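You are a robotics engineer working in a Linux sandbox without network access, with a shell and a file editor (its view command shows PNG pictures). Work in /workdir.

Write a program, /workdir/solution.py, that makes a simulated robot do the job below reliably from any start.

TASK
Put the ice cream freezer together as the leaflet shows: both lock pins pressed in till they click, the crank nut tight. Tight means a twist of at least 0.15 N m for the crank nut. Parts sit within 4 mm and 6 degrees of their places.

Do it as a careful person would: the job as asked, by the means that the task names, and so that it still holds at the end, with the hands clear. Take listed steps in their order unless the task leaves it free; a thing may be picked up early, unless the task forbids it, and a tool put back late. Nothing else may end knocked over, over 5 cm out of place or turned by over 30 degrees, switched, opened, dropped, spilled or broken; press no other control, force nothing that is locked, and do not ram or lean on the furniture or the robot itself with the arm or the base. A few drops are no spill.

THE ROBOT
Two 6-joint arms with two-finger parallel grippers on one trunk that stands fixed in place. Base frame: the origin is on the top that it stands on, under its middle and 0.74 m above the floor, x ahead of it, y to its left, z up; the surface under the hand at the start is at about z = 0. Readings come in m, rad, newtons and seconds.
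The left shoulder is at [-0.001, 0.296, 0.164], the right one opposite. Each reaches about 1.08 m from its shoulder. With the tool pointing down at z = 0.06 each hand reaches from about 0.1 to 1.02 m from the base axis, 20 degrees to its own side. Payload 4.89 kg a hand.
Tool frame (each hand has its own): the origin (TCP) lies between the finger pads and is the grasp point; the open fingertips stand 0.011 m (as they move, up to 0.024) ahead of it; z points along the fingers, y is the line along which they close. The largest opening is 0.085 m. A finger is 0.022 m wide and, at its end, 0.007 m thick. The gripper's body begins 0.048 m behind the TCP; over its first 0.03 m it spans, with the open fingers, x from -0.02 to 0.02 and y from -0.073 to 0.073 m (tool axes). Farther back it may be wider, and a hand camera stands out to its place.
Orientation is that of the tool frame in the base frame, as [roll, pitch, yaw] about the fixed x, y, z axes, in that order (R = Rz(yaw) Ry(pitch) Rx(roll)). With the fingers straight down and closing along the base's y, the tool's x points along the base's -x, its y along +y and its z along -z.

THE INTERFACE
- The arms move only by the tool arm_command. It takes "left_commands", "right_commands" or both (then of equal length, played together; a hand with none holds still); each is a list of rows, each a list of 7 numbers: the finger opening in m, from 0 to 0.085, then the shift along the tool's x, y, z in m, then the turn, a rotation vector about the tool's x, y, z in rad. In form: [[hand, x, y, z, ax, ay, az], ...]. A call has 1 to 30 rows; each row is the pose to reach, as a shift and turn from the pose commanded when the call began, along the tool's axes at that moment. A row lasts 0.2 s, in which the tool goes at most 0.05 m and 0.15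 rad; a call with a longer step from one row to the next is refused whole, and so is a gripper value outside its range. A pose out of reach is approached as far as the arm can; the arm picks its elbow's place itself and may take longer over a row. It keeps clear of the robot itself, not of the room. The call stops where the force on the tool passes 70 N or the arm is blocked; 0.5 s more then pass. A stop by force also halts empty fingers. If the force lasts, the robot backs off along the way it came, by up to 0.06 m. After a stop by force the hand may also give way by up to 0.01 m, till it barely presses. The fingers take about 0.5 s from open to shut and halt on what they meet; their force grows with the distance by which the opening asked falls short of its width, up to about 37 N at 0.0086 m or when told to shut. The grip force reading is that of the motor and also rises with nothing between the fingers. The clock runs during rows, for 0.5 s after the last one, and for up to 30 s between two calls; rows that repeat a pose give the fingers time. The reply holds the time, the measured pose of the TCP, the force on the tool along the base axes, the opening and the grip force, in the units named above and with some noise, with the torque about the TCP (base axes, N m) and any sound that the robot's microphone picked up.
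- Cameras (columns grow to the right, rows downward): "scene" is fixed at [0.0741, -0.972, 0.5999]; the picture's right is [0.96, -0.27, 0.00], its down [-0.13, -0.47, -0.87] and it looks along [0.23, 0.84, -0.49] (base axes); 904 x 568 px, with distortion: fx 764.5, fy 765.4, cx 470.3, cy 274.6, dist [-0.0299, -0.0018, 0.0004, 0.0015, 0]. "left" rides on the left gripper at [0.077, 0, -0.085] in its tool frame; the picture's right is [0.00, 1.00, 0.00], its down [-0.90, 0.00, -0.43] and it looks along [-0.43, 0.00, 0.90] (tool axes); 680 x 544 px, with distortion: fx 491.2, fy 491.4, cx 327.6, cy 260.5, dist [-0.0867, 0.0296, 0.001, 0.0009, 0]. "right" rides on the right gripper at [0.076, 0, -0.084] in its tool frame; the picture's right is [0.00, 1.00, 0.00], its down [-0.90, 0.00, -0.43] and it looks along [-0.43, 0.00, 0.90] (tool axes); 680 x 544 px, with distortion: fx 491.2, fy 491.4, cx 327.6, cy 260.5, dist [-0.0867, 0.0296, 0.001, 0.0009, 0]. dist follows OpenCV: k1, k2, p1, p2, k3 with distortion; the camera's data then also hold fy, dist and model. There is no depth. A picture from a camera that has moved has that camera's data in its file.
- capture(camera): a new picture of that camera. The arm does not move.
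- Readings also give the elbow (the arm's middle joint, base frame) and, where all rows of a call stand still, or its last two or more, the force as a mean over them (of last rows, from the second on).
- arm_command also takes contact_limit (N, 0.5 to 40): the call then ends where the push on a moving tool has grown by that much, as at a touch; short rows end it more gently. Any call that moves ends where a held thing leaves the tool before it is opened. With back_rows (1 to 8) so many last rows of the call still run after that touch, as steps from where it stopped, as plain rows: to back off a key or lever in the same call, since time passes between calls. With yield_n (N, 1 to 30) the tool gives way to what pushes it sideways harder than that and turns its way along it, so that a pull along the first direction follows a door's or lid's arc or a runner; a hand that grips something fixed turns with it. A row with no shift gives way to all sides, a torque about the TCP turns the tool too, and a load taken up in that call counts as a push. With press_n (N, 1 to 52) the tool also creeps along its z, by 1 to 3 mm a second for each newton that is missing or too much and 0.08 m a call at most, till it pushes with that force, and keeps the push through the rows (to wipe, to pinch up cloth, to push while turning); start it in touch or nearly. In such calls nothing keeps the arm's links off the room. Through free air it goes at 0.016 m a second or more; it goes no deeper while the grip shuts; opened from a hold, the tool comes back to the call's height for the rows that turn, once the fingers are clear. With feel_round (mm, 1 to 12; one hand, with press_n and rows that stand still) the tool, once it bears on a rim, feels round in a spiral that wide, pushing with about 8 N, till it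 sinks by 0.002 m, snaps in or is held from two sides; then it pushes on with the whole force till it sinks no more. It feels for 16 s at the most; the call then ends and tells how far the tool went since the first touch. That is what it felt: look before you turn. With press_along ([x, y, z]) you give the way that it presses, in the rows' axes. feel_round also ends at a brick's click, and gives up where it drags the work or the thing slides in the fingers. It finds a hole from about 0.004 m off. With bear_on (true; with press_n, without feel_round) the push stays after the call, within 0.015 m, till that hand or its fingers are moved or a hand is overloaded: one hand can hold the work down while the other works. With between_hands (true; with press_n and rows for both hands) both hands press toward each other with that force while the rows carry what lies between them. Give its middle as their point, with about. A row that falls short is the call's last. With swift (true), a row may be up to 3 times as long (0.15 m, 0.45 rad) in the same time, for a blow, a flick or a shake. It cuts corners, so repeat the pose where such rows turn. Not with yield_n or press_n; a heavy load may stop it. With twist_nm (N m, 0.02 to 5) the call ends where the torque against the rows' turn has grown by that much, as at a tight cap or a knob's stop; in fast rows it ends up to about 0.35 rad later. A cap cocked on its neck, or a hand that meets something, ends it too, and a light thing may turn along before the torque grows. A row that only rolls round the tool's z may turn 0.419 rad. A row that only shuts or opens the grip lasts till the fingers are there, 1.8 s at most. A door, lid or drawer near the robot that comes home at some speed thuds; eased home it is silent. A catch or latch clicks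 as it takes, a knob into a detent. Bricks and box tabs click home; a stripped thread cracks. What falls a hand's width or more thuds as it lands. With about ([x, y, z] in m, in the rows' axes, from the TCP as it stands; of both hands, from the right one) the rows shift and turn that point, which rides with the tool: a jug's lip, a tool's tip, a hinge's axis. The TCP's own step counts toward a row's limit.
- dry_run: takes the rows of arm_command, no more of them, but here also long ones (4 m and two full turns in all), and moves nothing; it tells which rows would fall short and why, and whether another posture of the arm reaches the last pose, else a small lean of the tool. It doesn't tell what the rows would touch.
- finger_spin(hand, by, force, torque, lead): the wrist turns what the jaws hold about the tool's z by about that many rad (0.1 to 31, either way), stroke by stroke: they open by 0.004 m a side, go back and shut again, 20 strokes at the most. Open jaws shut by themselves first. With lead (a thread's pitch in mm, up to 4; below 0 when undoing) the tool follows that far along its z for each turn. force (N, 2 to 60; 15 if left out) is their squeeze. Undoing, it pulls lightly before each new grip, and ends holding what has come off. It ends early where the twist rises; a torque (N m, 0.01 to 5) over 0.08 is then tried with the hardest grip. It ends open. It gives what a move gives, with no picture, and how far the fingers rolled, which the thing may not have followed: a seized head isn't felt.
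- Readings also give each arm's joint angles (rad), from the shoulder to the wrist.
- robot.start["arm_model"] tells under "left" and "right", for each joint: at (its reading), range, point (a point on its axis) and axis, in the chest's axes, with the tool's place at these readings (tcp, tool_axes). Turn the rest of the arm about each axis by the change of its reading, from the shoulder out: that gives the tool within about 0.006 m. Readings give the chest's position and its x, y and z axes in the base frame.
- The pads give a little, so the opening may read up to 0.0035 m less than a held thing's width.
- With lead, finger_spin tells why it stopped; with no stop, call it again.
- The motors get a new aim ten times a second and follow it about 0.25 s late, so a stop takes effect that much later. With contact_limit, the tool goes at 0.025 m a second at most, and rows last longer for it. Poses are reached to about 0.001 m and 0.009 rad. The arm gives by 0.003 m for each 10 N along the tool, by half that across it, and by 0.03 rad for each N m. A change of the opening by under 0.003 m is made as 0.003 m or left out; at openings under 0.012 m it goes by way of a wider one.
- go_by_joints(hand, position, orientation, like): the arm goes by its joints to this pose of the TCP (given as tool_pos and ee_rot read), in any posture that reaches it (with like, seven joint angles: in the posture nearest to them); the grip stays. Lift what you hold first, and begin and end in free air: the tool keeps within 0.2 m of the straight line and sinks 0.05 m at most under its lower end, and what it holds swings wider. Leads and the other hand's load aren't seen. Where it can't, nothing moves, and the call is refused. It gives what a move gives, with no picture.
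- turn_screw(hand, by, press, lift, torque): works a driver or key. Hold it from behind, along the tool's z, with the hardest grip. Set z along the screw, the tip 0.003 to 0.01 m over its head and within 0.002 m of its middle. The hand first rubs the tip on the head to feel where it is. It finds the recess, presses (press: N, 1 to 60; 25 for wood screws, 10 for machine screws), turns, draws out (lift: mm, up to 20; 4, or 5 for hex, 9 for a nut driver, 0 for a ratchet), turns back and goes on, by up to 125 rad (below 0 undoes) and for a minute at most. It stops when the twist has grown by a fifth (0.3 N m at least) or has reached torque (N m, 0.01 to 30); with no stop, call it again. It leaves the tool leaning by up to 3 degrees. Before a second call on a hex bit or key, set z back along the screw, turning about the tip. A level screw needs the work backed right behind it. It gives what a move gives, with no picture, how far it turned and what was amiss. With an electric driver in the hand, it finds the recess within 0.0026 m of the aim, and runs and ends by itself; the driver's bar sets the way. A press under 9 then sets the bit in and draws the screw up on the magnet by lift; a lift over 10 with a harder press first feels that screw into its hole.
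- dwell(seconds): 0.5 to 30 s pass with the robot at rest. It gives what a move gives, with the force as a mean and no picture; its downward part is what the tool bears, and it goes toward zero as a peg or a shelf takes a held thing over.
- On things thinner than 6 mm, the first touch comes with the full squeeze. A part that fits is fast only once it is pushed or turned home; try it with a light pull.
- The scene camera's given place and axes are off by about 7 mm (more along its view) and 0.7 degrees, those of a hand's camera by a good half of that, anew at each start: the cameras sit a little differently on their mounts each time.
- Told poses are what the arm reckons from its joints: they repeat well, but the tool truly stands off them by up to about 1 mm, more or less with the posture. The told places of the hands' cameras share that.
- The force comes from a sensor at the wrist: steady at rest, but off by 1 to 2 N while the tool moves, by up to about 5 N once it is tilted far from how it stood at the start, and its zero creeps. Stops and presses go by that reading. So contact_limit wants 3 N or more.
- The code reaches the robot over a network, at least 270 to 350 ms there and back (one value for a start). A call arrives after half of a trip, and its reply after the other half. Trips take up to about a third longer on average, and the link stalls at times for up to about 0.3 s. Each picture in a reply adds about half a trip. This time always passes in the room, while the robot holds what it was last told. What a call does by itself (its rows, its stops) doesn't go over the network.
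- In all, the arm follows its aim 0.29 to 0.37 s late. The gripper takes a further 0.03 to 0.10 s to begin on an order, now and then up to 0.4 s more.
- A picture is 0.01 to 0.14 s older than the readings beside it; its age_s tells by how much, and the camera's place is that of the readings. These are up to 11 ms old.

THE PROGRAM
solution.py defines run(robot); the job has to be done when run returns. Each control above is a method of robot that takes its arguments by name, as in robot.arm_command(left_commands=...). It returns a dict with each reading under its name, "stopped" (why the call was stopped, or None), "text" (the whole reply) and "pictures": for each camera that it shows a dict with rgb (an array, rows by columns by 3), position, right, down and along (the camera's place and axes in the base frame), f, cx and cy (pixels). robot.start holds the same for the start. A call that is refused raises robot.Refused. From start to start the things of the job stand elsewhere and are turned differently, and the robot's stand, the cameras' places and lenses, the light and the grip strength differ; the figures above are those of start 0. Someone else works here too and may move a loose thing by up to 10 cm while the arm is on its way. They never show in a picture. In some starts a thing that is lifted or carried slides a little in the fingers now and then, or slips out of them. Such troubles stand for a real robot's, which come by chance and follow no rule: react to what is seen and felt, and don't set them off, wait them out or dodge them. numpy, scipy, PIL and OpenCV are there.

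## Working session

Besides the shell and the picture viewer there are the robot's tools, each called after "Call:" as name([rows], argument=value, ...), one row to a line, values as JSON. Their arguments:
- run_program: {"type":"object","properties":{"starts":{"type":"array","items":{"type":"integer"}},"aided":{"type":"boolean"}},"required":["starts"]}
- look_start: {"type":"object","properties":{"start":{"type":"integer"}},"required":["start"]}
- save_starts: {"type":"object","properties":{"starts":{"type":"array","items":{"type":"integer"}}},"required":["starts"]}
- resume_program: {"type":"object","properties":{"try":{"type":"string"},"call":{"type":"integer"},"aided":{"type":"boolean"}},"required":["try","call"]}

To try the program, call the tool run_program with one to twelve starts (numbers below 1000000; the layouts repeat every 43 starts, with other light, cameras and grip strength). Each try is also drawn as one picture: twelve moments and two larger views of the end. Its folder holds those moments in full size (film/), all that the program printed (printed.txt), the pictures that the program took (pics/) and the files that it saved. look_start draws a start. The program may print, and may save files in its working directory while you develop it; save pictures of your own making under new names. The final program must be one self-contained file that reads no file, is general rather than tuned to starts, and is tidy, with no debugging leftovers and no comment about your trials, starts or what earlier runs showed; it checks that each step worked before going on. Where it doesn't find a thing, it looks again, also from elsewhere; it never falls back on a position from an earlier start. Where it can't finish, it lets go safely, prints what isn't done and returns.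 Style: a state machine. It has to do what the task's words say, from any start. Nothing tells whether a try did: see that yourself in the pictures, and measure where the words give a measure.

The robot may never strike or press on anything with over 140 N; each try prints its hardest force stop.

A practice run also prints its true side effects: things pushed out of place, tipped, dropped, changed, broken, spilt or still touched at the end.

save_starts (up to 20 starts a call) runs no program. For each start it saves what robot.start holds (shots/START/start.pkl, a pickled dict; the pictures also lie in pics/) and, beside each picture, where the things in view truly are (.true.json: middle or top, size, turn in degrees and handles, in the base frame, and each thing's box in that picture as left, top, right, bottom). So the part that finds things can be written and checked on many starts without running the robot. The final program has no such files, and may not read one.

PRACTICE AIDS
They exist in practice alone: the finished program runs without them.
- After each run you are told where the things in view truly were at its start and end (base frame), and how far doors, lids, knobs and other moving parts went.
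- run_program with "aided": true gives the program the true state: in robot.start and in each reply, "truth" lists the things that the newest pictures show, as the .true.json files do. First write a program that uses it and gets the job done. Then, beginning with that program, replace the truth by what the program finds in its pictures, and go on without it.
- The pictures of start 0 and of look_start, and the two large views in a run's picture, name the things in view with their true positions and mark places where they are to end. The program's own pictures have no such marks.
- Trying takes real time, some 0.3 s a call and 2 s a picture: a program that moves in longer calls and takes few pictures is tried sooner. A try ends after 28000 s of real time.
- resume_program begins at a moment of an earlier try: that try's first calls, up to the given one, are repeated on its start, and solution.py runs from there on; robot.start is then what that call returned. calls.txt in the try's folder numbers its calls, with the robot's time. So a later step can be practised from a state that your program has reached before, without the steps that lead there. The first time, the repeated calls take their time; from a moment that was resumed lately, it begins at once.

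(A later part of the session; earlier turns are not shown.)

Call:
run_program(starts=[84,46,76,58,79,83,77,127,89,81,85,78], aided=true)

```text
start 84: the program ran to its end; ended at 1004 s after 612 calls; force stops 0; side effects: none; picture: runs/057_start84/film.png
truly, at the start (base frame, m): freezer tub middle [0.253, 0.085, 0.094], turned 177.0 degrees; cream can middle [0.469, 0.014, 0.064], turned -171.0 degrees; dasher middle [0.497, 0.477, 0.104], turned 70.0 degrees; can lid middle [0.371, 0.302, 0.015], turned 20.0 degrees; freezer bridge middle [0.493, -0.209, 0.009], turned 82.0 degrees; bearing bush middle [0.29, -0.416, 0.012], turned 126.0 degrees; freezer crank middle [0.094, -0.273, 0.026], turned 160.0 degrees; lock pin middle [0.26, -0.086, 0.011], turned -111.0 degrees; lock pin middle [0.512, -0.358, 0.011], turned -4.0 degrees; crank nut middle [0.314, -0.088, 0.012], turned -139.0 degrees; leaflet middle [0.683, 0.026, 0.133], turned -91.0 degrees; pin holder middle [0.375, -0.23, 0.015], turned -90.0 degrees
truly, at the end (base frame, m): freezer tub middle [0.253, 0.085, 0.094], turned 177.0 degrees; cream can middle [0.253, 0.085, 0.08], turned -174.0 degrees; can lid middle [0.253, 0.085, 0.15], turned -21.0 degrees; freezer bridge middle [0.253, 0.086, 0.185], turned -3.0 degrees; bearing bush middle [0.254, 0.086, 0.192], turned 163.0 degrees; freezer crank middle [0.274, 0.055, 0.231], turned -57.0 degrees; lock pin middle [0.353, 0.081, 0.186], turned 64.0 degrees; lock pin middle [0.153, 0.09, 0.186], turned 36.0 degrees; crank nut middle [0.254, 0.085, 0.231], turned -144.0 degrees
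crank nut: tightened with 0.29 N m
The freezer is put together.

start 46: the program ran to its end; ended at 1180 s after 711 calls; force stops 0; side effects: none; picture: runs/057_start46/film.png
truly, at the start (base frame, m): freezer tub middle [0.216, -0.026, 0.094], turned -88.0 degrees; cream can middle [0.436, 0.019, 0.064], turned 29.0 degrees; dasher middle [0.428, 0.288, 0.104], turned 166.0 degrees; freezer bridge middle [0.551, -0.339, 0.009], turned -148.0 degrees; bearing bush middle [0.49, -0.334, 0.012], turned 40.0 degrees; freezer crank middle [0.179, -0.244, 0.026], turned -1.0 degrees; lock pin middle [0.362, -0.492, 0.011], turned -40.0 degrees; lock pin middle [0.377, -0.092, 0.011], turned 147.0 degrees; crank nut middle [0.234, -0.421, 0.012], turned -42.0 degrees; leaflet middle [0.668, 0.033, 0.133], turned -89.0 degrees; pin holder middle [0.375, -0.28, 0.015], turned -90.0 degrees
truly, at the end (base frame, m): freezer tub middle [0.216, -0.026, 0.094], turned -88.0 degrees; can lid middle [0.217, -0.026, 0.15], turned 58.0 degrees; freezer bridge middle [0.216, -0.026, 0.185], turned -88.0 degrees; bearing bush middle [0.217, -0.026, 0.192], turned 93.0 degrees; freezer crank middle [0.189, -0.05, 0.231], turned -140.0 degrees; lock pin middle [0.212, 0.074, 0.186], turned 58.0 degrees; lock pin middle [0.221, -0.126, 0.186], turned 52.0 degrees; crank nut middle [0.217, -0.027, 0.231], turned -22.0 degrees
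not found: leaflet
not found: leaflet
PICK: the right arm cannot reach its goal
PICK: the left arm would fall short
crank nut: tightened with 0.30 N m
The freezer is put together.

start 76: the program ran to its end; ended at 1022 s after 637 calls; force stops 0; side effects: none; picture: runs/057_start76/film.png
truly, at the start (base frame, m): freezer tub middle [0.349, -0.027, 0.094], turned -80.0 degrees; cream can middle [0.491, 0.194, 0.064], turned -35.0 degrees; dasher middle [0.441, 0.334, 0.104], turned -130.0 degrees; can lid middle [0.29, 0.211, 0.015], turned 124.0 degrees; freezer bridge middle [0.515, -0.424, 0.009], turned 73.0 degrees; bearing bush middle [0.189, -0.361, 0.012], turned 113.0 degrees; freezer crank middle [0.227, -0.28, 0.026], turned -30.0 degrees; lock pin middle [0.519, -0.125, 0.011], turned 83.0 degrees; lock pin middle [0.241, -0.205, 0.011], turned 90.0 degrees; crank nut middle [0.23, -0.575, 0.012], turned -6.0 degrees; leaflet middle [0.682, -0.042, 0.133], turned -94.0 degrees
truly, at the end (base frame, m): freezer tub middle [0.349, -0.027, 0.094], turned -80.0 degrees; cream can middle [0.349, -0.027, 0.08], turned -75.0 degrees; can lid middle [0.35, -0.027, 0.15], turned 104.0 degrees; freezer bridge middle [0.35, -0.027, 0.185], turned 100.0 degrees; bearing bush middle [0.35, -0.026, 0.192], turned 133.0 degrees; freezer crank middle [0.326, -0.054, 0.231], turned -133.0 degrees; lock pin middle [0.332, 0.072, 0.186], turned 141.0 degrees; lock pin middle [0.366, -0.125, 0.186], turned 172.0 degrees; crank nut middle [0.35, -0.027, 0.231], turned 51.0 degrees
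PICK: the cream can has moved
crank nut: tightened with 0.32 N m
The freezer is put together.

start 58: the program ran to its end; ended at 1058 s after 625 calls; force stops 0; side effects: none; picture: runs/057_start58/film.png
truly, at the start (base frame, m): freezer tub middle [0.418, 0.055, 0.094], turned -172.0 degrees; cream can middle [0.165, 0.036, 0.064], turned 108.0 degrees; dasher middle [0.497, 0.313, 0.104], turned 148.0 degrees; can lid middle [0.148, 0.263, 0.015], turned -56.0 degrees; freezer bridge middle [0.509, -0.197, 0.009], turned -98.0 degrees; bearing bush middle [0.323, -0.3, 0.012], turned -76.0 degrees; freezer crank middle [0.258, -0.012, 0.026], turned -84.0 degrees; lock pin middle [0.213, -0.207, 0.011], turned 100.0 degrees; lock pin middle [0.302, -0.233, 0.011], turned 148.0 degrees; crank nut middle [0.455, -0.354, 0.012], turned -46.0 degrees; leaflet middle [0.667, 0.052, 0.133], turned -89.0 degrees; pin holder middle [0.375, -0.23, 0.015], turned -90.0 degrees
truly, at the end (base frame, m): freezer tub middle [0.418, 0.055, 0.094], turned -172.0 degrees; cream can middle [0.419, 0.055, 0.08], turned 135.0 degrees; can lid middle [0.418, 0.055, 0.15], turned -30.0 degrees; freezer bridge middle [0.418, 0.055, 0.185], turned -172.0 degrees; bearing bush middle [0.418, 0.055, 0.192], turned -28.0 degrees; freezer crank middle [0.445, 0.03, 0.231], turned -44.0 degrees; lock pin middle [0.319, 0.041, 0.186], turned -159.0 degrees; lock pin middle [0.517, 0.069, 0.186], turned 161.0 degrees; crank nut middle [0.419, 0.055, 0.231], turned -23.0 degrees
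crank nut: tightened with 0.33 N m
The freezer is put together.

start 79: the program ran to its end; ended at 1163 s after 684 calls; force stops 0; side effects: none; picture: runs/057_start79/film.png
truly, at the start (base frame, m): freezer tub middle [0.326, 0.031, 0.094], turned -91.0 degrees; cream can middle [0.386, 0.213, 0.064], turned -88.0 degrees; dasher middle [0.53, 0.29, 0.104], turned -89.0 degrees; can lid middle [0.17, 0.24, 0.015], turned 77.0 degrees; freezer bridge middle [0.128, 0.014, 0.009], turned -90.0 degrees; bearing bush middle [0.361, -0.33, 0.012], turned 32.0 degrees; freezer crank middle [0.21, -0.177, 0.026], turned -8.0 degrees; lock pin middle [0.4, -0.136, 0.011], turned 31.0 degrees; lock pin middle [0.33, -0.118, 0.011], turned 7.0 degrees; crank nut middle [0.361, -0.386, 0.012], turned -9.0 degrees; leaflet middle [0.581, -0.022, 0.133], turned -82.0 degrees; pin holder middle [0.325, -0.23, 0.015], turned -90.0 degrees
truly, at the end (base frame, m): freezer tub middle [0.326, 0.031, 0.094], turned -91.0 degrees; cream can middle [0.326, 0.032, 0.08], turned -142.0 degrees; dasher middle [0.326, 0.033, 0.124], turned -136.0 degrees; can lid middle [0.327, 0.032, 0.15], turned 65.0 degrees; freezer bridge middle [0.326, 0.032, 0.185], turned -91.0 degrees; bearing bush middle [0.326, 0.033, 0.192], turned 101.0 degrees; freezer crank middle [0.355, 0.055, 0.231], turned 37.0 degrees; lock pin middle [0.328, 0.131, 0.186], turned -12.0 degrees; lock pin middle [0.324, -0.069, 0.186], turned -97.0 degrees; crank nut middle [0.326, 0.033, 0.231], turned 21.0 degrees
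PICK: the lock pin has moved
CHOOSE: no way is found to take the lock pin
crank nut: tightened with 0.30 N m
The freezer is put together.

start 83: the program ran to its end; ended at 1052 s after 656 calls; force stops 0; side effects: none; picture: runs/057_start83/film.png
truly, at the start (base frame, m): freezer tub middle [0.31, 0.139, 0.094], turned -8.0 degrees; cream can middle [0.233, 0.34, 0.064], turned -86.0 degrees; dasher middle [0.267, 0.517, 0.104], turned -12.0 degrees; freezer bridge middle [0.354, -0.115, 0.009], turned -90.0 degrees; bearing bush middle [0.354, -0.069, 0.029], turned 142.0 degrees; freezer crank middle [0.466, -0.137, 0.026], turned 98.0 degrees; lock pin middle [0.181, 0.001, 0.011], turned -168.0 degrees; crank nut middle [0.107, 0.044, 0.012], turned 53.0 degrees; leaflet middle [0.579, 0.237, 0.133], turned -86.0 degrees; pin holder middle [0.275, -0.13, 0.015], turned -90.0 degrees
truly, at the end (base frame, m): freezer tub middle [0.31, 0.139, 0.094], turned -8.0 degrees; cream can middle [0.31, 0.138, 0.08], turned -176.0 degrees; can lid middle [0.31, 0.14, 0.15], turned -154.0 degrees; freezer bridge middle [0.31, 0.14, 0.185], turned -8.0 degrees; bearing bush middle [0.31, 0.14, 0.192], turned 155.0 degrees; freezer crank middle [0.328, 0.108, 0.231], turned -62.0 degrees; lock pin middle [0.409, 0.126, 0.186], turned 173.0 degrees; lock pin middle [0.211, 0.152, 0.186], turned -154.0 degrees; crank nut middle [0.311, 0.14, 0.231], turned 41.0 degrees
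crank nut: tightened with 0.29 N m
The freezer is put together.

start 77: the program ran to its end; ended at 1013 s after 621 calls; force stops 0; side effects: none; picture: runs/057_start77/film.png
truly, at the start (base frame, m): freezer tub middle [0.331, 0.13, 0.094], turned -159.0 degrees; cream can middle [0.589, 0.493, 0.064], turned -74.0 degrees; dasher middle [0.275, 0.47, 0.104], turned -118.0 degrees; can lid middle [0.443, 0.348, 0.015], turned 14.0 degrees; freezer bridge middle [0.486, -0.243, 0.009], turned 67.0 degrees; bearing bush middle [0.314, -0.226, 0.012], turned -96.0 degrees; freezer crank middle [0.207, -0.092, 0.026], turned -5.0 degrees; lock pin middle [0.513, 0.151, 0.011], turned -171.0 degrees; crank nut middle [0.208, -0.336, 0.012], turned -86.0 degrees; leaflet middle [0.659, 0.137, 0.133], turned -89.0 degrees; pin holder middle [0.375, -0.13, 0.015], turned -90.0 degrees
truly, at the end (base frame, m): freezer tub middle [0.331, 0.13, 0.094], turned -159.0 degrees; cream can middle [0.331, 0.13, 0.08], turned -131.0 degrees; can lid middle [0.332, 0.13, 0.15], turned -25.0 degrees; freezer bridge middle [0.332, 0.13, 0.185], turned 21.0 degrees; bearing bush middle [0.332, 0.13, 0.192], turned -54.0 degrees; freezer crank middle [0.364, 0.112, 0.231], turned -31.0 degrees; lock pin middle [0.424, 0.166, 0.186], turned -39.0 degrees; lock pin middle [0.238, 0.094, 0.186], turned 149.0 degrees; crank nut middle [0.332, 0.13, 0.231], turned -103.0 degrees
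crank nut: tightened with 0.29 N m
The freezer is put together.

start 127: the program ran to its end; ended at 999 s after 616 calls; force stops 0; side effects: none; picture: runs/057_start127/film.png
truly, at the start (base frame, m): freezer tub middle [0.253, 0.085, 0.094], turned 177.0 degrees; cream can middle [0.469, 0.014, 0.064], turned -171.0 degrees; dasher middle [0.497, 0.477, 0.104], turned 70.0 degrees; can lid middle [0.371, 0.302, 0.015], turned 20.0 degrees; freezer bridge middle [0.493, -0.209, 0.009], turned 82.0 degrees; bearing bush middle [0.29, -0.416, 0.012], turned 126.0 degrees; lock pin middle [0.26, -0.086, 0.011], turned -111.0 degrees; lock pin middle [0.512, -0.358, 0.011], turned -4.0 degrees; crank nut middle [0.314, -0.088, 0.012], turned -139.0 degrees; leaflet middle [0.683, 0.026, 0.133], turned -91.0 degrees; pin holder middle [0.375, -0.23, 0.015], turned -90.0 degrees
truly, at the end (base frame, m): freezer tub middle [0.253, 0.085, 0.094], turned 177.0 degrees; cream can middle [0.253, 0.085, 0.08], turned -175.0 degrees; can lid middle [0.253, 0.085, 0.15], turned -24.0 degrees; freezer bridge middle [0.253, 0.086, 0.185], turned -3.0 degrees; bearing bush middle [0.253, 0.085, 0.193], turned 163.0 degrees; freezer crank middle [0.273, 0.054, 0.231], turned -59.0 degrees; lock pin middle [0.353, 0.081, 0.186], turned 85.0 degrees; lock pin middle [0.153, 0.09, 0.186], turned 37.0 degrees; crank nut middle [0.254, 0.085, 0.231], turned -149.0 degrees
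crank nut: tightened with 0.29 N m
The freezer is put together.

start 89: the program ran to its end; ended at 1134 s after 675 calls; force stops 0; side effects: none; picture: runs/057_start89/film.png
truly, at the start (base frame, m): freezer tub middle [0.216, -0.026, 0.094], turned -88.0 degrees; cream can middle [0.436, 0.019, 0.064], turned 29.0 degrees; dasher middle [0.427, 0.288, 0.104], turned 166.0 degrees; freezer bridge middle [0.551, -0.339, 0.009], turned -148.0 degrees; bearing bush middle [0.49, -0.334, 0.012], turned 40.0 degrees; freezer crank middle [0.179, -0.244, 0.026], turned -1.0 degrees; lock pin middle [0.362, -0.492, 0.011], turned -40.0 degrees; lock pin middle [0.377, -0.092, 0.011], turned 147.0 degrees; crank nut middle [0.234, -0.421, 0.012], turned -42.0 degrees; leaflet middle [0.668, 0.033, 0.133], turned -89.0 degrees; pin holder middle [0.375, -0.28, 0.015], turned -90.0 degrees
truly, at the end (base frame, m): freezer tub middle [0.216, -0.026, 0.094], turned -88.0 degrees; cream can middle [0.216, -0.027, 0.08], turned 2.0 degrees; can lid middle [0.217, -0.027, 0.15], turned 55.0 degrees; freezer bridge middle [0.217, -0.027, 0.185], turned -88.0 degrees; bearing bush middle [0.217, -0.027, 0.192], turned 93.0 degrees; freezer crank middle [0.189, -0.051, 0.231], turned -139.0 degrees; lock pin middle [0.221, -0.126, 0.186], turned -121.0 degrees; lock pin middle [0.212, 0.074, 0.186], turned 32.0 degrees; crank nut middle [0.217, -0.027, 0.231], turned -11.0 degrees
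PICK: the fingers do not hold the lid
PICK: the right arm cannot reach its goal
PICK: the left arm would fall short
crank nut: tightened with 0.29 N m
The freezer is put together.

start 81: the program ran to its end; ended at 1341 s after 772 calls; force stops 0; side effects: none; picture: runs/057_start81/film.png
truly, at the start (base frame, m): freezer tub middle [0.404, 0.103, 0.094], turned 82.0 degrees; cream can middle [0.492, 0.319, 0.064], turned -89.0 degrees; dasher middle [0.543, 0.445, 0.104], turned 8.0 degrees; can lid middle [0.256, 0.452, 0.015], turned 154.0 degrees; freezer bridge middle [0.551, -0.236, 0.009], turned -88.0 degrees; bearing bush middle [0.549, -0.188, 0.029], turned -151.0 degrees; freezer crank middle [0.143, -0.073, 0.026], turned 100.0 degrees; lock pin middle [0.235, 0.078, 0.011], turned 57.0 degrees; lock pin middle [0.201, -0.267, 0.011], turned 26.0 degrees; crank nut middle [0.292, -0.24, 0.012], turned 110.0 degrees; leaflet middle [0.67, 0.121, 0.133], turned -91.0 degrees; pin holder middle [0.375, -0.13, 0.015], turned -90.0 degrees
truly, at the end (base frame, m): freezer tub middle [0.404, 0.103, 0.094], turned 82.0 degrees; cream can middle [0.405, 0.102, 0.08], turned -147.0 degrees; can lid middle [0.406, 0.102, 0.15], turned 179.0 degrees; freezer bridge middle [0.405, 0.102, 0.185], turned -98.0 degrees; bearing bush middle [0.405, 0.102, 0.192], turned -108.0 degrees; freezer crank middle [0.374, 0.084, 0.231], turned -151.0 degrees; lock pin middle [0.418, 0.202, 0.186], turned 150.0 degrees; lock pin middle [0.391, 0.004, 0.186], turned -141.0 degrees; crank nut middle [0.405, 0.102, 0.231], turned 118.0 degrees
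PICK: the lock pin slipped out of the fingers
INSERT: the lock pin slipped out of the fingers
SET_DOWN: the lock pin slipped out of the fingers
PICK: the bush slipped out of the fingers
crank nut: tightened with 0.31 N m
The freezer is put together.

start 85: the program ran to its end; ended at 1031 s after 602 calls; force stops 0; side effects: none; picture: runs/057_start85/film.png
truly, at the start (base frame, m): freezer tub middle [0.206, -0.059, 0.094], turned -33.0 degrees; cream can middle [0.462, 0.119, 0.064], turned -5.0 degrees; dasher middle [0.492, 0.27, 0.104], turned 12.0 degrees; can lid middle [0.288, 0.228, 0.015], turned -119.0 degrees; freezer bridge middle [0.482, -0.314, 0.009], turned -92.0 degrees; freezer crank middle [0.194, -0.281, 0.026], turned -72.0 degrees; lock pin middle [0.301, -0.375, 0.011], turned 158.0 degrees; lock pin middle [0.405, -0.149, 0.011], turned 121.0 degrees; crank nut middle [0.56, -0.342, 0.012], turned 165.0 degrees; leaflet middle [0.651, -0.086, 0.133], turned -88.0 degrees; pin holder middle [0.375, -0.33, 0.015], turned -90.0 degrees
truly, at the end (base frame, m): freezer tub middle [0.206, -0.059, 0.094], turned -33.0 degrees; can lid middle [0.205, -0.059, 0.15], turned -151.0 degrees; freezer bridge middle [0.205, -0.059, 0.185], turned -33.0 degrees; bearing bush middle [0.205, -0.059, 0.192], turned 41.0 degrees; freezer crank middle [0.207, -0.096, 0.231], turned -86.0 degrees; lock pin middle [0.29, -0.113, 0.186], turned -166.0 degrees; lock pin middle [0.122, -0.005, 0.186], turned -133.0 degrees; crank nut middle [0.205, -0.06, 0.231], turned 159.0 degrees
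PICK: the fingers do not hold the lid
crank nut: tightened with 0.32 N m
The freezer is put together.

start 78: the program ran to its end; ended at 970 s after 602 calls; force stops 0; side effects: none; picture: runs/057_start78/film.png
truly, at the start (base frame, m): freezer tub middle [0.261, 0.017, 0.094], turned 109.0 degrees; cream can middle [0.43, 0.264, 0.064], turned -92.0 degrees; dasher middle [0.518, 0.451, 0.104], turned 173.0 degrees; can lid middle [0.218, 0.276, 0.015], turned -77.0 degrees; freezer bridge middle [0.483, 0.034, 0.009], turned -67.0 degrees; bearing bush middle [0.202, -0.163, 0.012], turned 62.0 degrees; freezer crank middle [0.288, -0.177, 0.026], turned -147.0 degrees; lock pin middle [0.304, -0.326, 0.011], turned 10.0 degrees; lock pin middle [0.462, -0.41, 0.011], turned 152.0 degrees; crank nut middle [0.176, -0.288, 0.012], turned -22.0 degrees; leaflet middle [0.684, 0.098, 0.133], turned -93.0 degrees; pin holder middle [0.375, -0.23, 0.015], turned -90.0 degrees
truly, at the end (base frame, m): freezer tub middle [0.261, 0.017, 0.094], turned 109.0 degrees; cream can middle [0.262, 0.016, 0.08], turned -125.0 degrees; can lid middle [0.262, 0.016, 0.15], turned -127.0 degrees; freezer bridge middle [0.262, 0.016, 0.185], turned -71.0 degrees; bearing bush middle [0.262, 0.017, 0.192], turned 91.0 degrees; freezer crank middle [0.242, -0.014, 0.231], turned -124.0 degrees; lock pin middle [0.293, -0.078, 0.186], turned -105.0 degrees; lock pin middle [0.229, 0.111, 0.186], turned -111.0 degrees; crank nut middle [0.263, 0.016, 0.231], turned -48.0 degrees
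crank nut: tightened with 0.30 N m
The freezer is put together.
```

```bash
cd /workdir; grep -l BUG runs/057*/log.txt; echo == 46; head -8 runs/057_start46/log.txt | cut -c1-200; grep -A26 "^bush: in place" runs/057_start46/log.txt | cut -c1-330; echo == 79; grep -B6 -A22 "^PICK: the lock" runs/057_start79/log.txt | cut -c1-200; echo == 84; grep -A8 "^bush: in place" runs/057_start84/log.txt | cut -c1-230; echo == 127;  grep -B8 -A8 "^bush: in place" runs/057_start127/log.txt | cut -c1-230
```

```text
== 46
   cal left 0.94 [0.6 1.3 1.6]
   cal right 0.92 [-2.7 -1.7  5.2]
not found: leaflet
not found: leaflet
[survey #0-56 t112 cpu32] 
[choose #56-56 t112 cpu0] cream can l 0>0 c0.7 at [ 0.437  0.02  -0.   ]
   #59 confirm  can:(0.9,0.2,-0.3) t0.0/0 0.72/96
   #63 confirm  can:(0.9,0.1,-0.1) t0.0/0 0.72/106
bush: in place
[press #406-421 t680 cpu0] 
[choose #421-421 t680 cpu2] crank r -30>-30 c2.9 at [ 0.141 -0.241 -0.   ]
   #424 confirm rank:(-0.6,0.3,0.4) t0.0/0 y-0.4 0.73/92
[pick #421-425 t691 cpu0] 
PICK: the right arm cannot reach its goal
[recover #425-425 t691 cpu0] 
[choose #425-425 t691 cpu2] crank r 60>60 c3.9 at [ 0.141 -0.243  0.   ]
   #428 confirm rank:(-0.3,0.6,0.1) t0.0/0 y-0.4 0.71/94
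   #434 confirm rank:(0.1,0.3,-0.8) t0.0/0 y-0.4 0.78/111
[pick #425-445 t719 cpu0] 
   #446 sight_held rank:(0.2,-0.3,-0.8) t4.3/5 y-0.2 0.61/108 0.74/109 0.74/109 0.55/106 0.73/109 0.55/105 0.73/109 0.49/89 0.28/106 d[-0.1  0.2 -0.3] r[ 1.7 -4.2 -1.6]
[carry #445-446 t719 cpu2] crank r* 60>60 c3.9 at [ 0.141 -0.243  0.074]
   #453 sight_held rank:(-0.3,-0.5,-0.5) t4.9/5 y0.1 0.69/109 0.69/109 0.69/109 0.69/109 0.69/109 0.47/95 0.69/109 0.43/89 0.23/74 d[ 0.1  0.1 -0.3] r[ 0.  -0.6 -0.5]
   #457 r {'contact_limit': 5} z23.6 F[-0.4, 0.6, 2.2] Tz0.07 w0.0248  row 11 (right hand): touch; the comm
   #461 confirm rank:(-0.1,-0.1,-0.7) t0.0/0 y0.2 0.72/112
[set_down #446-461 t745 cpu4] 
[choose #461-461 t745 cpu2] crank l 0>0 c1.6 at [ 0.411 -0.038 -0.001]
   #468 confirm rank:(0.6,0.2,0.2) t0.0/0 y0.4 0.69/94
   #472 confirm rank:(0.5,-0.2,0.1) t0.0/0 y0.4 0.74/111
[pick #461-483 t785 cpu1] 
   #484 sight_held rank:(1.7,-0.4,-0.6) t0.9/0 y0.4 0.82/82 0.83/82 0.83/82 0.82/82 0.83/81 0.83/82 0.82/81 0.54/75 0.83/81 0.45/65 d[-0.5 -0.1  0.2] r[ 0.3  0.7 -0. ]
[carry #483-484 t785 cpu2] crank l 0>-1 c1.6 at [ 0.412 -0.038  0.075]
   #489 sight_freezer tub:(1.0,0.1,-0.1) t0.0/0 y0.5 sher:(0.5,1.1,0.7) t0.7/0 y-0.0 0.52/335 0.67/50
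   #492 sight_held rank:(0.1,-0.9,-1.1) t0.7/1 y1.0 0.72/81 0.71/81 0.71/81 0.64/82 0.71/81 0.72/81 0.70/82 0.58/82 0.70/82 0.49/65 d[ 0.2 -0.  -0.1] r[ 0.   0.7 -0.3]
   #492 sight_freezer tub:(1.0,-0.0,-0.7) t0.0/0 y0.5 sher:(0.7,0.9,0.2) t0.5/0 y0.0 0.57/655 0.65/86
   #502 l {'contact_limit': 6} z231.5 F[-0.4, 0.3, 0.5] Tz-0.01 w0.026  row 6 (left hand): touch; the comman
== 79
bridge: in place
[insert #172-194 t296 cpu1] 
[choose #194-194 t296 cpu2] lock pin r 30>-60 c3.4 at [ 0.398 -0.139  0.011]
   #199 confirm  pin:(-0.4,-1.4,0.2) t90.0/90 0.60/122
   #203 confirm  pin:(6.6,66.6,0.2) t90.0/90 0.06/110
[pick #194-203 t313 cpu1] 
PICK: the lock pin has moved
[recover #203-203 t313 cpu0] 
[survey #203-229 t361 cpu11] 
[choose #229-229 t361 cpu7] lock pin r* 15>15 c4.9 at [ 0.385 -0.237  0.01 ]
   #232 confirm  pin:(-1.0,-0.4,0.4) t90.0/90 0.65/121
   #236 confirm  pin:(-1.0,-0.4,-0.4) t90.0/90 0.59/114
[pick #229-247 t405 cpu1] 
   #248 sight_held  pin:(-1.0,-0.7,0.6) t90.0/90 0.55/109 0.55/109 0.55/109 0.55/109 0.37/108 0.56/109 0.55/109 0.54/100 0.55/109 0.51/93 0.40/106 d[-0.2 -0.  -0.5] r[ 0.2 -0.  -0.2]
[carry #247-248 t405 cpu0] lock pin r* 15>15 c4.9 at [ 0.385 -0.237  0.087]
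   #251 sight_held  pin:(-0.8,-0.7,0.1) t89.9/90 0.58/109 0.58/109 0.58/109 0.57/109 0.35/110 0.58/109 0.58/109 0.51/98 0.57/109 0.51/97 0.39/105 d[-0.1  0.   0.1] r[ 0.1  0.4 -0.2]
   #255 r {'contact_limit': 5} z27.1 F[-0.7, 0.7, 0.2] Tz0.07 w0.0215  row 9 (right hand): touch; the comma
   #259 confirm  pin:(-0.6,0.2,-1.1) t90.0/90 0.54/114
[set_down #248-259 t420 cpu1] 
[choose #259-259 t420 cpu1] lock pin r 60>-30 c2.2 at [ 0.489 -0.342  0.01 ]
   #264 confirm  pin:(-1.1,-0.7,0.2) t90.0/90 0.58/120
   #268 confirm  pin:(-1.0,0.6,-0.7) t90.0/90 0.59/106
[pick #259-279 t454 cpu1] 
   #280 sight_held  pin:(-0.1,0.5,-0.8) t89.9/90 0.60/109 0.61/109 0.61/109 0.60/109 0.60/109 0.59/97 0.61/109 0.54/93 0.39/103 0.53/93 d[ 0.1 -0.  -0.4] r[ 0.2 -0.1 -0. ]
[carry #279-280 t454 cpu0] lock pin r 60>-30 c2.2 at [ 0.488 -0.342  0.085]
   #285 sight_freezer tub:(0.6,-1.0,-0.5) t0.0/0 y0.0 idge:(0.7,-0.5,-0.5) t0.3/0 y0.1 0.77/150 0.81/62
   #288 sight_held  pin:(0.4,-0.4,-0.3) t0.5/0 0.59/109 0.62/109 0.62/109 0.31/105 0.21/103 0.62/109 0.63/104 0.57/111 0.55/94 0.39/96 0.53/97 d[ 0.3 -0.1 -0.4] r[ 0.1 -0.5  0. ]
   #288 sight_freezer tub:(0.3,-1.1,0.3) t0.0/0 y-0.0 idge:(0.3,-0.6,0.4) t0.3/0 y-0.0 0.77/223 0.80/105
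   #296 r {'contact_limit': 6} z225.3 F[1.1, 0.0, -2.5] Tz0.04 w0.0215  row 6 (right hand): touch; the comma
== 84
bush: in place
[press #364-379 t590 cpu0] 
[choose #379-379 t590 cpu3] crank r 60>60 c5.0 at [ 0.129 -0.286  0.001]
   #384 confirm rank:(-0.6,-0.1,0.4) t0.0/0 y-0.1 0.69/94
   #388 confirm rank:(-0.3,-0.1,0.2) t0.0/0 y-0.1 0.72/111
[pick #379-399 t624 cpu0] 
   #400 sight_held rank:(-1.2,0.1,-1.8) t37.8/38 y12.7 0.32/83 0.38/85 0.37/80 0.37/81 0.36/85 0.37/69 0.79/91 0.35/72 0.79/91 d[-3.4 -0.  -3.3] r[ -8.  -37.5   1.8]
[carry #399-400 t624 cpu2] crank r* 60>61 c5.0 at [ 0.133 -0.285  0.074]
   #403 sight_held rank:(-1.6,1.2,-2.1) t38.0/39 y13.3 0.72/107 0.72/107 0.72/107 0.72/107 0.72/107 0.72/107 0.45/65 0.29/109 0.40/45 d[-0.1  0.  -0. ] r[-0.1 -0.5  0. ]
== 127
[carry #346-347 t535 cpu0] bush l 0>-1 c1.3 at [ 0.291 -0.416  0.074]
   #352 sight_freezer tub:(-0.3,0.9,-0.4) t0.0/0 y0.5 sher:(0.1,0.1,-0.2) t0.2/0 y0.2 idge:(0.7,-0.1,-0.6) t0.7/0 y0.4 0.68/337 0.79/65 0.58/89
   #355 sight_held bush:(0.5,-0.5,-0.7) t0.2/1 0.85/97 0.85/97 0.85/97 0.85/97 0.85/97 0.86/97 0.49/84 0.85/97 0.34/69 d[ 0.2 -0.1 -0. ] r[ 0.1  0.3 -0. ]
   #355 sight_freezer tub:(-0.2,0.7,-0.5) t0.0/0 y0.6 sher:(0.0,0.0,-0.4) t0.2/0 y0.3 idge:(0.5,-0.4,-1.0) t0.6/0 y0.5 0.67/642 0.83/118 0.59/170
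   #369 check_seat bush:(-0.1,-0.3,-1.0) t0.1/1 z189.5 0.76/87 disp0.5
[insert #347-369 t565 cpu1] 
   #378 l {'contact_limit': 5} z236.7 F[0.1, -0.1, -0.1] Tz0.02 w0.0156  row 9 (left hand): touch; the comman
   #379 l {'press_n': 28} z228.4 F[-4.0, 4.3, 25.3] Tz0.02 w0.0156  
bush: in place
[press #369-382 t584 cpu0] 
[choose #382-382 t584 cpu5] crank r 60>60 c4.8 at [ 0.129 -0.285 -0.   ]
   #387 confirm rank:(0.3,0.0,0.4) t0.0/0 y-0.4 0.72/73
   #391 confirm rank:(-0.3,-0.1,-0.6) t0.0/0 y-0.2 0.71/112
[pick #382-400 t615 cpu0] 
   #401 sight_held rank:(-2.1,-0.4,-2.5) t38.6/39 y13.4 0.34/95 0.34/96 0.34/96 0.40/92 0.37/93 0.35/103 0.39/92 0.32/88 0.74/107 d[-3.   0.  -2.2] r[  4.9 -38.4  -1.2]
[carry #400-401 t615 cpu2] crank r* 60>60 c4.8 at [ 0.132 -0.285  0.073]
   #404 sight_held rank:(-0.8,2.0,-2.2) t38.1/39 y13.3 0.73/107 0.73/107 0.73/107 0.73/107 0.73/107 0.73/107 0.73/107 0.33/108 0.30/38 d[ 0.1 -0.  -0.2] r[ 0.2  0.1 -0. ]
```

```bash
cd /workdir && ls && cat build.sh && wc -l src/*.py && ls runs | tail -15
```

```text
__pycache__
build.sh
dev
pics
runs
shots
solution.py
src
start0
#!/bin/sh
cd /workdir && cat src/[a-z]_*.py > solution.py
[ "$1" = dev ] && cat dev/debug.py >> solution.py
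python -m pyflakes solution.py 2>/dev/null; python -m py_compile solution.py
   210 src/a_geometry.py
   233 src/b_parts.py
   190 src/c_arm.py
   241 src/d_motion.py
   169 src/e_vision.py
   174 src/f_search.py
   389 src/g_plan.py
   650 src/h_job.py
  2256 total
053_start41
054_start33
056_start41
057_start127
057_start46
057_start58
057_start76
057_start77
057_start78
057_start79
057_start81
057_start83
057_start84
057_start85
057_start89
```

```bash
cd /workdir && cat src/h_job.py | sed -n 1,330p
```

```text
# -------------------------------------------------------------------- the job

State = Enum('State', 'SURVEY CHOOSE PICK ROLL CARRY SET_DOWN INSERT PRESS START_NUT BRACE TIGHTEN '
                      'ALIGN RECOVER INSPECT FINISH GIVE_UP END')

SEARCH_ORDER = [[LEAFLET], [TUB], [CAN], [LID], [DASHER], [HOLDER, BRIDGE, BUSH], [CRANK], [PIN], [PIN], [NUT]]
SURVEYS = [[(0.54, 0.22, 0), (0.36, 0.38, -90), (0.33, 0.10, -90)],
           [(0.16, 0.10, -90), (0.24, 0.52, -90), (0.62, 0.46, 0), (0.56, 0.0, 0)]]
PATIENCE = 16        # plans and troubles in one step before the job is given up
TOUCH = 5            # N
SNUG = 0.16          # N m that tell that the nut has come down on the crank
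TWIST = 0.28         # N m to which it is tightened
CRANK_ANGLE = -52 * DEG


def raised(pose, height):
    """The same pose at another height (mm)."""
    return shift(z=height * MM - pose[2, 3]) @ pose


class Job:
    """The state machine. Each state is a method that returns the next state."""

    def __init__(self, robot):
        self.robot = robot
        self.room = Room()
        self.arms = [Arm(robot, name, self.room) for name in ('left', 'right')]
        self.first_views = [View(robot.start['pictures'][arm.name], arm) for arm in self.arms]
        self.freezer = []       # the tub and what is in or on it
        self.done = 0           # steps of the leaflet
        self.plan = None
        self.banned = []        # grasps that have failed in the present step
        self.upset = set()      # kinds of things that may have fallen
        self.effort = 0         # plans and troubles in the present step
        self.turner = None      # the arm that turns the nut
        self.stroke_start = None
        self.mishap = None      # the state in which the last trouble came, and that trouble

    def run(self):
        """Go from state to state. A trouble in any of them leads to RECOVER or, in the end, to GIVE_UP."""
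        state = State.SURVEY
        while state is not State.END:
            try:
                state = getattr(self, state.name.lower())()
            except Exception as trouble:    # whatever goes wrong, the hands must not be left in the work
                print(f'{state.name}: {trouble}')
                self.effort += 1
                self.mishap = state, trouble
                if state in (State.FINISH, State.GIVE_UP):
                    return
                state = State.RECOVER if self.effort < PATIENCE else State.GIVE_UP

    @property
    def step(self):
        return STEPS[self.done]

    @property
    def carrier(self):
        return next((arm for arm in self.arms if arm.held), None)

    @property
    def least_trust(self):
        """How well a thing must match a picture. After repeated troubles a fainter likeness has to do."""
        return max(0.43 - 0.015 * self.effort, 0.33)

    def part(self, model):
        return next(thing for thing in self.freezer if thing.model is model)

    def loose(self, model=None):
        return [thing for thing in self.room.things
                if thing not in self.freezer and thing.model in ([model] if model else GRIPS)]

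    def on_axis(self, part, height):
        """The point at a height (mm) on the line along which the present step's part meets another."""
        side = np.sign(part.pose[:3, 0] @ self.freezer[0].pose[:3, 0])
        foot = mapped(part.pose, (side * self.step.along * MM, 0, 0))
        return foot + part.pose[:3, 2] * (height * MM - foot[2]) / part.pose[2, 2]

    def advance(self):
        """Count the present step as done."""
        print(f'{self.step.model.name}: in place')
        self.done, self.effort, self.banned = self.done + 1, 0, []
        return State.CHOOSE if self.done < len(STEPS) else State.FINISH

    def make_fast(self):
        """The state that follows when the present step's part is found to be in the freezer."""
        return State.BRACE if self.step.model is NUT else State.PRESS if self.step.press else self.advance()

    # ------------------------------------------------------------------ looking

    def survey(self):
        """Look over the table with both hands, and from more places if something is not found."""
        views = []
        for arm in self.arms:
            arm.park()
            if not arm.held and arm.opening < OPEN:
                arm.grip(OPEN)
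        for places in SURVEYS:
            for arm in self.arms:
                for x, y, turn in places:
                    side = arm.linkage.side
                    x, y = arm.chance.normal((x, y), min(0.008 * self.effort, 0.05))
                    try:
                        arm.travel(lookout(arm, (x, y * side, 0), 0.56, turn * side * DEG))
                    except NoWay:
                        continue
                    views.append(arm.look())
                arm.park()
                if arm.mount_share < 0.8 and not arm.held:
                    calibrate(arm, [view for view in views + self.first_views if view.arm is arm])
            missing = self.take_stock(views)
            if missing:
                print('not found:', ', '.join(model.name for model in missing))
                self.upset.update(missing)
            elif self.effort < PATIENCE / 2:
                break
        if TUB in missing:
            raise Trouble('the tub is not found')
        return State.CARRY if self.carrier else State.CHOOSE

    def take_stock(self, views):
        """Find everything anew in some views; tells which of the needed things are missing."""
        room, mosaic = self.room, Mosaic(views)
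        if self.freezer and fit(self.freezer, views, [], freedom(4, 0.5, 0.01, 2)).trust < 0.45:
            moved = search(mosaic, TUB, [])
            if moved is None:
                return [TUB]
            tub = self.freezer[0].pose
            turn = wrapped(heading(moved.pose) - heading(tub), np.pi)
            for thing in self.freezer:
                thing.pose = frame(moved.position, UP * turn) @ frame(-tub[:3, 3]) @ thing.pose
        known = self.freezer + [arm.held for arm in self.arms if arm.held]
        things, spare, missing = list(known), [thing.model for thing in known], []
        others = [solid for thing in self.freezer for solid in thing.solids()]
        mosaic.cover(others)
        for group in SEARCH_ORDER:
            covered = len(others)
            for model in group:
                if model in spare:
                    spare.remove(model)
                elif thing := search(mosaic, model, others, model in self.upset):
                    things.append(thing)
                    others += thing.solids()
                elif model is not HOLDER:
                    missing.append(model)
            mosaic.cover(others[covered:])
        room.things = things
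        room.left_wall, room.front_wall = mosaic.left_end / MM - 20, mosaic.front_end / MM - 20
        room.unseen = [box(570, 790, -400, 400, 0, 275)] if LEAFLET in missing else []
        self.freezer = self.freezer or room.all_of(TUB)
        return missing

    def confirm(self, thing, views, across):
        """Measure a loose thing again; tells whether it is still about where it was."""
        trial, others = copy.copy(thing), self.room.solids([thing])
        if thing.position[2] > 0.1:    # it hangs on the freezer
            match = fit([trial], views, others, freedom(1, 1, 1, 1))
        else:
            match = recognise(trial, views, others, across, thing.model in self.upset)
        found = match.trust > self.least_trust
        if found:
            thing.pose = trial.pose
        return found

    def sight_freezer(self, views, parts=()):
        """Measure the freezer as a whole, and then some of its parts on their own."""
        room, held = self.room, [arm.held for arm in self.arms]
        trials = [copy.copy(thing) for thing in self.freezer]
        if fit(trials, views, room.solids(self.freezer + held), freedom(2, 0.7, 0.01, 0.7)).trust < 0.4:
            raise Lost('the freezer is not where it was')
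        for thing, trial in zip(self.freezer, trials):
            thing.pose = trial.pose
        for thing in parts:
            fit([thing], views, room.solids([thing] + held), freedom(0.8, 0.2, 0.3 * (thing.model is DASHER), 0.2))

    def sight_held(self, view):
        """Measure how the part sits in the fingers, allowing that it may have slid."""
        arm, view = view.arm, copy.copy(view)
        view.load = []
        pivot = mapped(arm.tool, (0, 0, fingertip(arm.width) - 0.008))
        axes = np.kron(np.eye(2), arm.tool[:3, :3])
        guesses = [(0, 0, 0.6, 1, 0.07), (0, 0, 2, 4, 0.035), (0, 0, 6, 12, 0)]
        guesses += [(sunk, 0, 3, 4, -0.03) for sunk in range(12, 70, 7)]
        guesses += [(3, swung * way, 4, 5, -0.03) for swung in (10, 20, 32) for way in (1, -1)]
        tries = []
        for sunk, swung, slide, turn, bonus in guesses:
            slip = frame(pivot - UP * sunk * MM, arm.tool[:3, 1] * swung * DEG) @ frame(-pivot)
            trial = Thing(arm.held.model, slip @ arm.held.pose)
            if sunk < 5 or gaps(trial.solids(), pivot[None])[0] < 0.01:
                axis = trial.pose[:3, 2] * turn * DEG * bool(trial.model.period)
                spread = axes @ np.diag([slide * MM, 0.25 * MM, slide * MM, 0.5 * DEG, turn * DEG, 0.3 * DEG])
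                spread = np.c_[spread, np.r_[np.cross(trial.position - pivot, axis), axis]]
                match = fit([trial], [view], self.room.solids([arm.held]), spread, 1.3, pivot)
                tries.append((match.trust + bonus, trial.pose))
        trust, pose = max(tries, key=lambda entry: entry[0])
        if trust > 0.42:
            arm.held.pose = pose
            arm.take(arm.held)

    # ----------------------------------------------------------------- choosing

    def targets(self):
        """The poses, with costs, in which the present step's part may be put into the freezer."""
        step, tub = self.step, self.freezer[0]
        turns = np.arange(0, 360, {BRIDGE: 180, CRANK: 30}.get(step.model, 20)) * DEG
        turns += (CRANK_ANGLE + 3 * DEG) * (step.model is CRANK)
        poses = np.array([tub.pose @ shift(step.along * MM, 0, max(step.seat, step.lowest) * MM) @ yawed(turn)
                          for turn in turns])
        costs = np.zeros(len(poses))
        if step.model is CRANK:
            costs = np.array([min(bracing(self.room, Thing(CRANK, pose))[0], 8.0) for pose in poses])
            costs += 0.8 * (np.abs(wrapped(turns - CRANK_ANGLE, np.pi)) > 0.1)
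        return poses, costs

    def choose(self):
        """Plan the next move: fit the part if that can be done in one go, else rearrange."""
        self.effort += 1
        if self.effort > PATIENCE:
            return State.GIVE_UP
        room, step, things = self.room, self.step, self.loose(self.step.model)
        if not things:
            raise Lost(f'the {step.model.name} is not found')
        neighbours = sorted(((min(gaps(thing.solids(), spots(other.outline(UP))).min() for thing in things), other)
                             for other in self.loose() if other not in things), key=lambda entry: entry[0])
        riders = [other for gap, other in neighbours
                  if gap < 3 * MM and spots(other.outline(UP))[:, 2].min() > 5 * MM]
        targets = self.targets()
        for rank in range(6):
            plans = []
            for planner in () if riders else (plan_onward, plan_regrasp):
                if not any(plan and plan.cost < 4 for plan in plans):
                    plans += [planner(room, thing, targets, step, rank, self.banned) for thing in things]
            for other in riders or [other for gap, other in neighbours if gap < 0.07]:
                if not any(plans):
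                    plans.append(plan_move(room, other, free_places(room, other), None, rank, self.banned))
            if any(plans):
                self.plan = min(filter(None, plans), key=lambda plan: plan.cost + (plan.step is None))
                return State.PICK
        self.banned = []
        raise Lost(f'no way is found to take the {step.model.name}')

    # ------------------------------------------------------------ moving a part

    def pick(self):
        """Look at the thing from above and again from close by, then grip it and lift it."""
        plan = self.plan
        arm, thing, grip = plan.arm, plan.thing, plan.grip
        planned = copy.copy(thing)
        arm.partner.travel(plan.park)
        arm.travel(lookout(arm, grip.ends(thing)[1], 0.3, heading(plan.tool)))
        if not self.confirm(thing, [arm.look()], 4):
            raise Lost(f'the {thing.model.name} is not where it was')
        if displacement(planned, thing) > 5 * MM:
            return State.CHOOSE
        arm.grip(plan.opening)
        arm.travel(carried(planned, thing, plan.tool) @ shift(z=-HOVER))
        if not self.confirm(thing, [arm.look()], 2):
            raise Lost(f'the {thing.model.name} has moved')
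        if displacement(planned, thing) > 7 * MM:
            return State.CHOOSE
        tool = carried(planned, thing, plan.tool)
        arm.settle(tool @ shift(z=-HOVER + 0.01))
        if not arm.slide(tool, 0.005, contact_limit=TOUCH):
            arm.settle(tool)
        elif np.linalg.norm((tool - arm.tool)[:3, 3]) > 4 * MM:
            self.banned.append((arm, arm.linkage.solve(tool)[0]))
            raise Lost(f'the fingers met something on their way to the {thing.model.name}')
        if plan.track:
            plan.track = [carried(planned, thing, motion @ plan.tool) for motion in plan.track]
            return State.ROLL
        arm.grip(0)
        if abs(arm.width / MM - grip.width) > grip.play:
            arm.grip(plan.opening)
            raise Lost(f'the fingers do not hold the {thing.model.name}')
        thing.pose = frame(arm.tool[:3, 1] * (inverse(tool) @ arm.tool)[1, 3]) @ thing.pose
        arm.take(thing)
        plan.hold = arm.hold
        arm.slide(shift(z=HOVER) @ arm.tool, 0.012)
        return State.CARRY

    def roll(self):
        """Roll the lying can along between the open fingers."""
        arm, can, poses = self.plan.arm, self.plan.thing, np.array(self.plan.track)
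        hold = inverse(arm.tool) @ can.pose
        for some in np.array_split(poses, len(poses) // 30 + 1):
            if arm.follow(some, contact_limit=2 * TOUCH)['stopped']:
                raise Lost('the cream can has rolled against something')
        can.pose = arm.tool @ hold
        if not self.confirm(can, [self.let_go(arm)], 6):
            raise Lost('the cream can has rolled away')
        return State.CHOOSE

    def carry(self):
        """See how the part sits in the fingers, and decide where it can go from there.

        If it has swung too far to be put down level, it goes down as it was gripped and the table rights it.
        """
        arm, plan = self.carrier, self.plan
        thing = arm.held
        self.sight_held(arm.look())
        for step, hold in [(plan.step, arm.hold)] * bool(plan.step) + [(None, arm.hold), (None, plan.hold)]:
            tool, rest = thing.pose @ inverse(hold), Thing(thing.model, plan.tool @ hold).rest
            targets = self.targets() if step else spun(free_places(self.room, thing, rest), thing, tool)
            if plan.step is None and plan.target is not None:
                targets = np.r_[[plan.target], targets[0]], np.r_[-6, targets[1]]
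            target, cost = delivery(arm, arm.partner.joints, thing, tool, plan.opening, targets, step, -MM)
            if np.isfinite(cost):
                plan.target, plan.step = target @ inverse(hold) @ arm.hold, step
                plan.balked |= hold is not arm.hold
                return State.INSERT if step else State.SET_DOWN
        raise NoWay(f'there is no place for the {thing.model.name}')

    def let_go(self, arm):
        """Open the fingers, draw them back and look at what was held."""
        arm.held = None
        arm.grip(self.plan.opening)
        arm.back_off(0.05)
        return arm.look()

    def set_down(self):
        """Put the part on the table. If it touches too early a second time, it hangs lower than it seemed to."""
        arm, plan = self.carrier, self.plan
        thing = arm.held
        lowest = Thing(thing.model, plan.target).skin()[:, 2].min()
        arm.travel(shift(z=0.05 - lowest) @ plan.target @ inverse(arm.hold))
        self.sight_held(arm.look())
        tool = plan.target @ inverse(arm.hold)
        if not arm.slide(shift(z=0.012) @ tool, 0.005, contact_limit=TOUCH):
```

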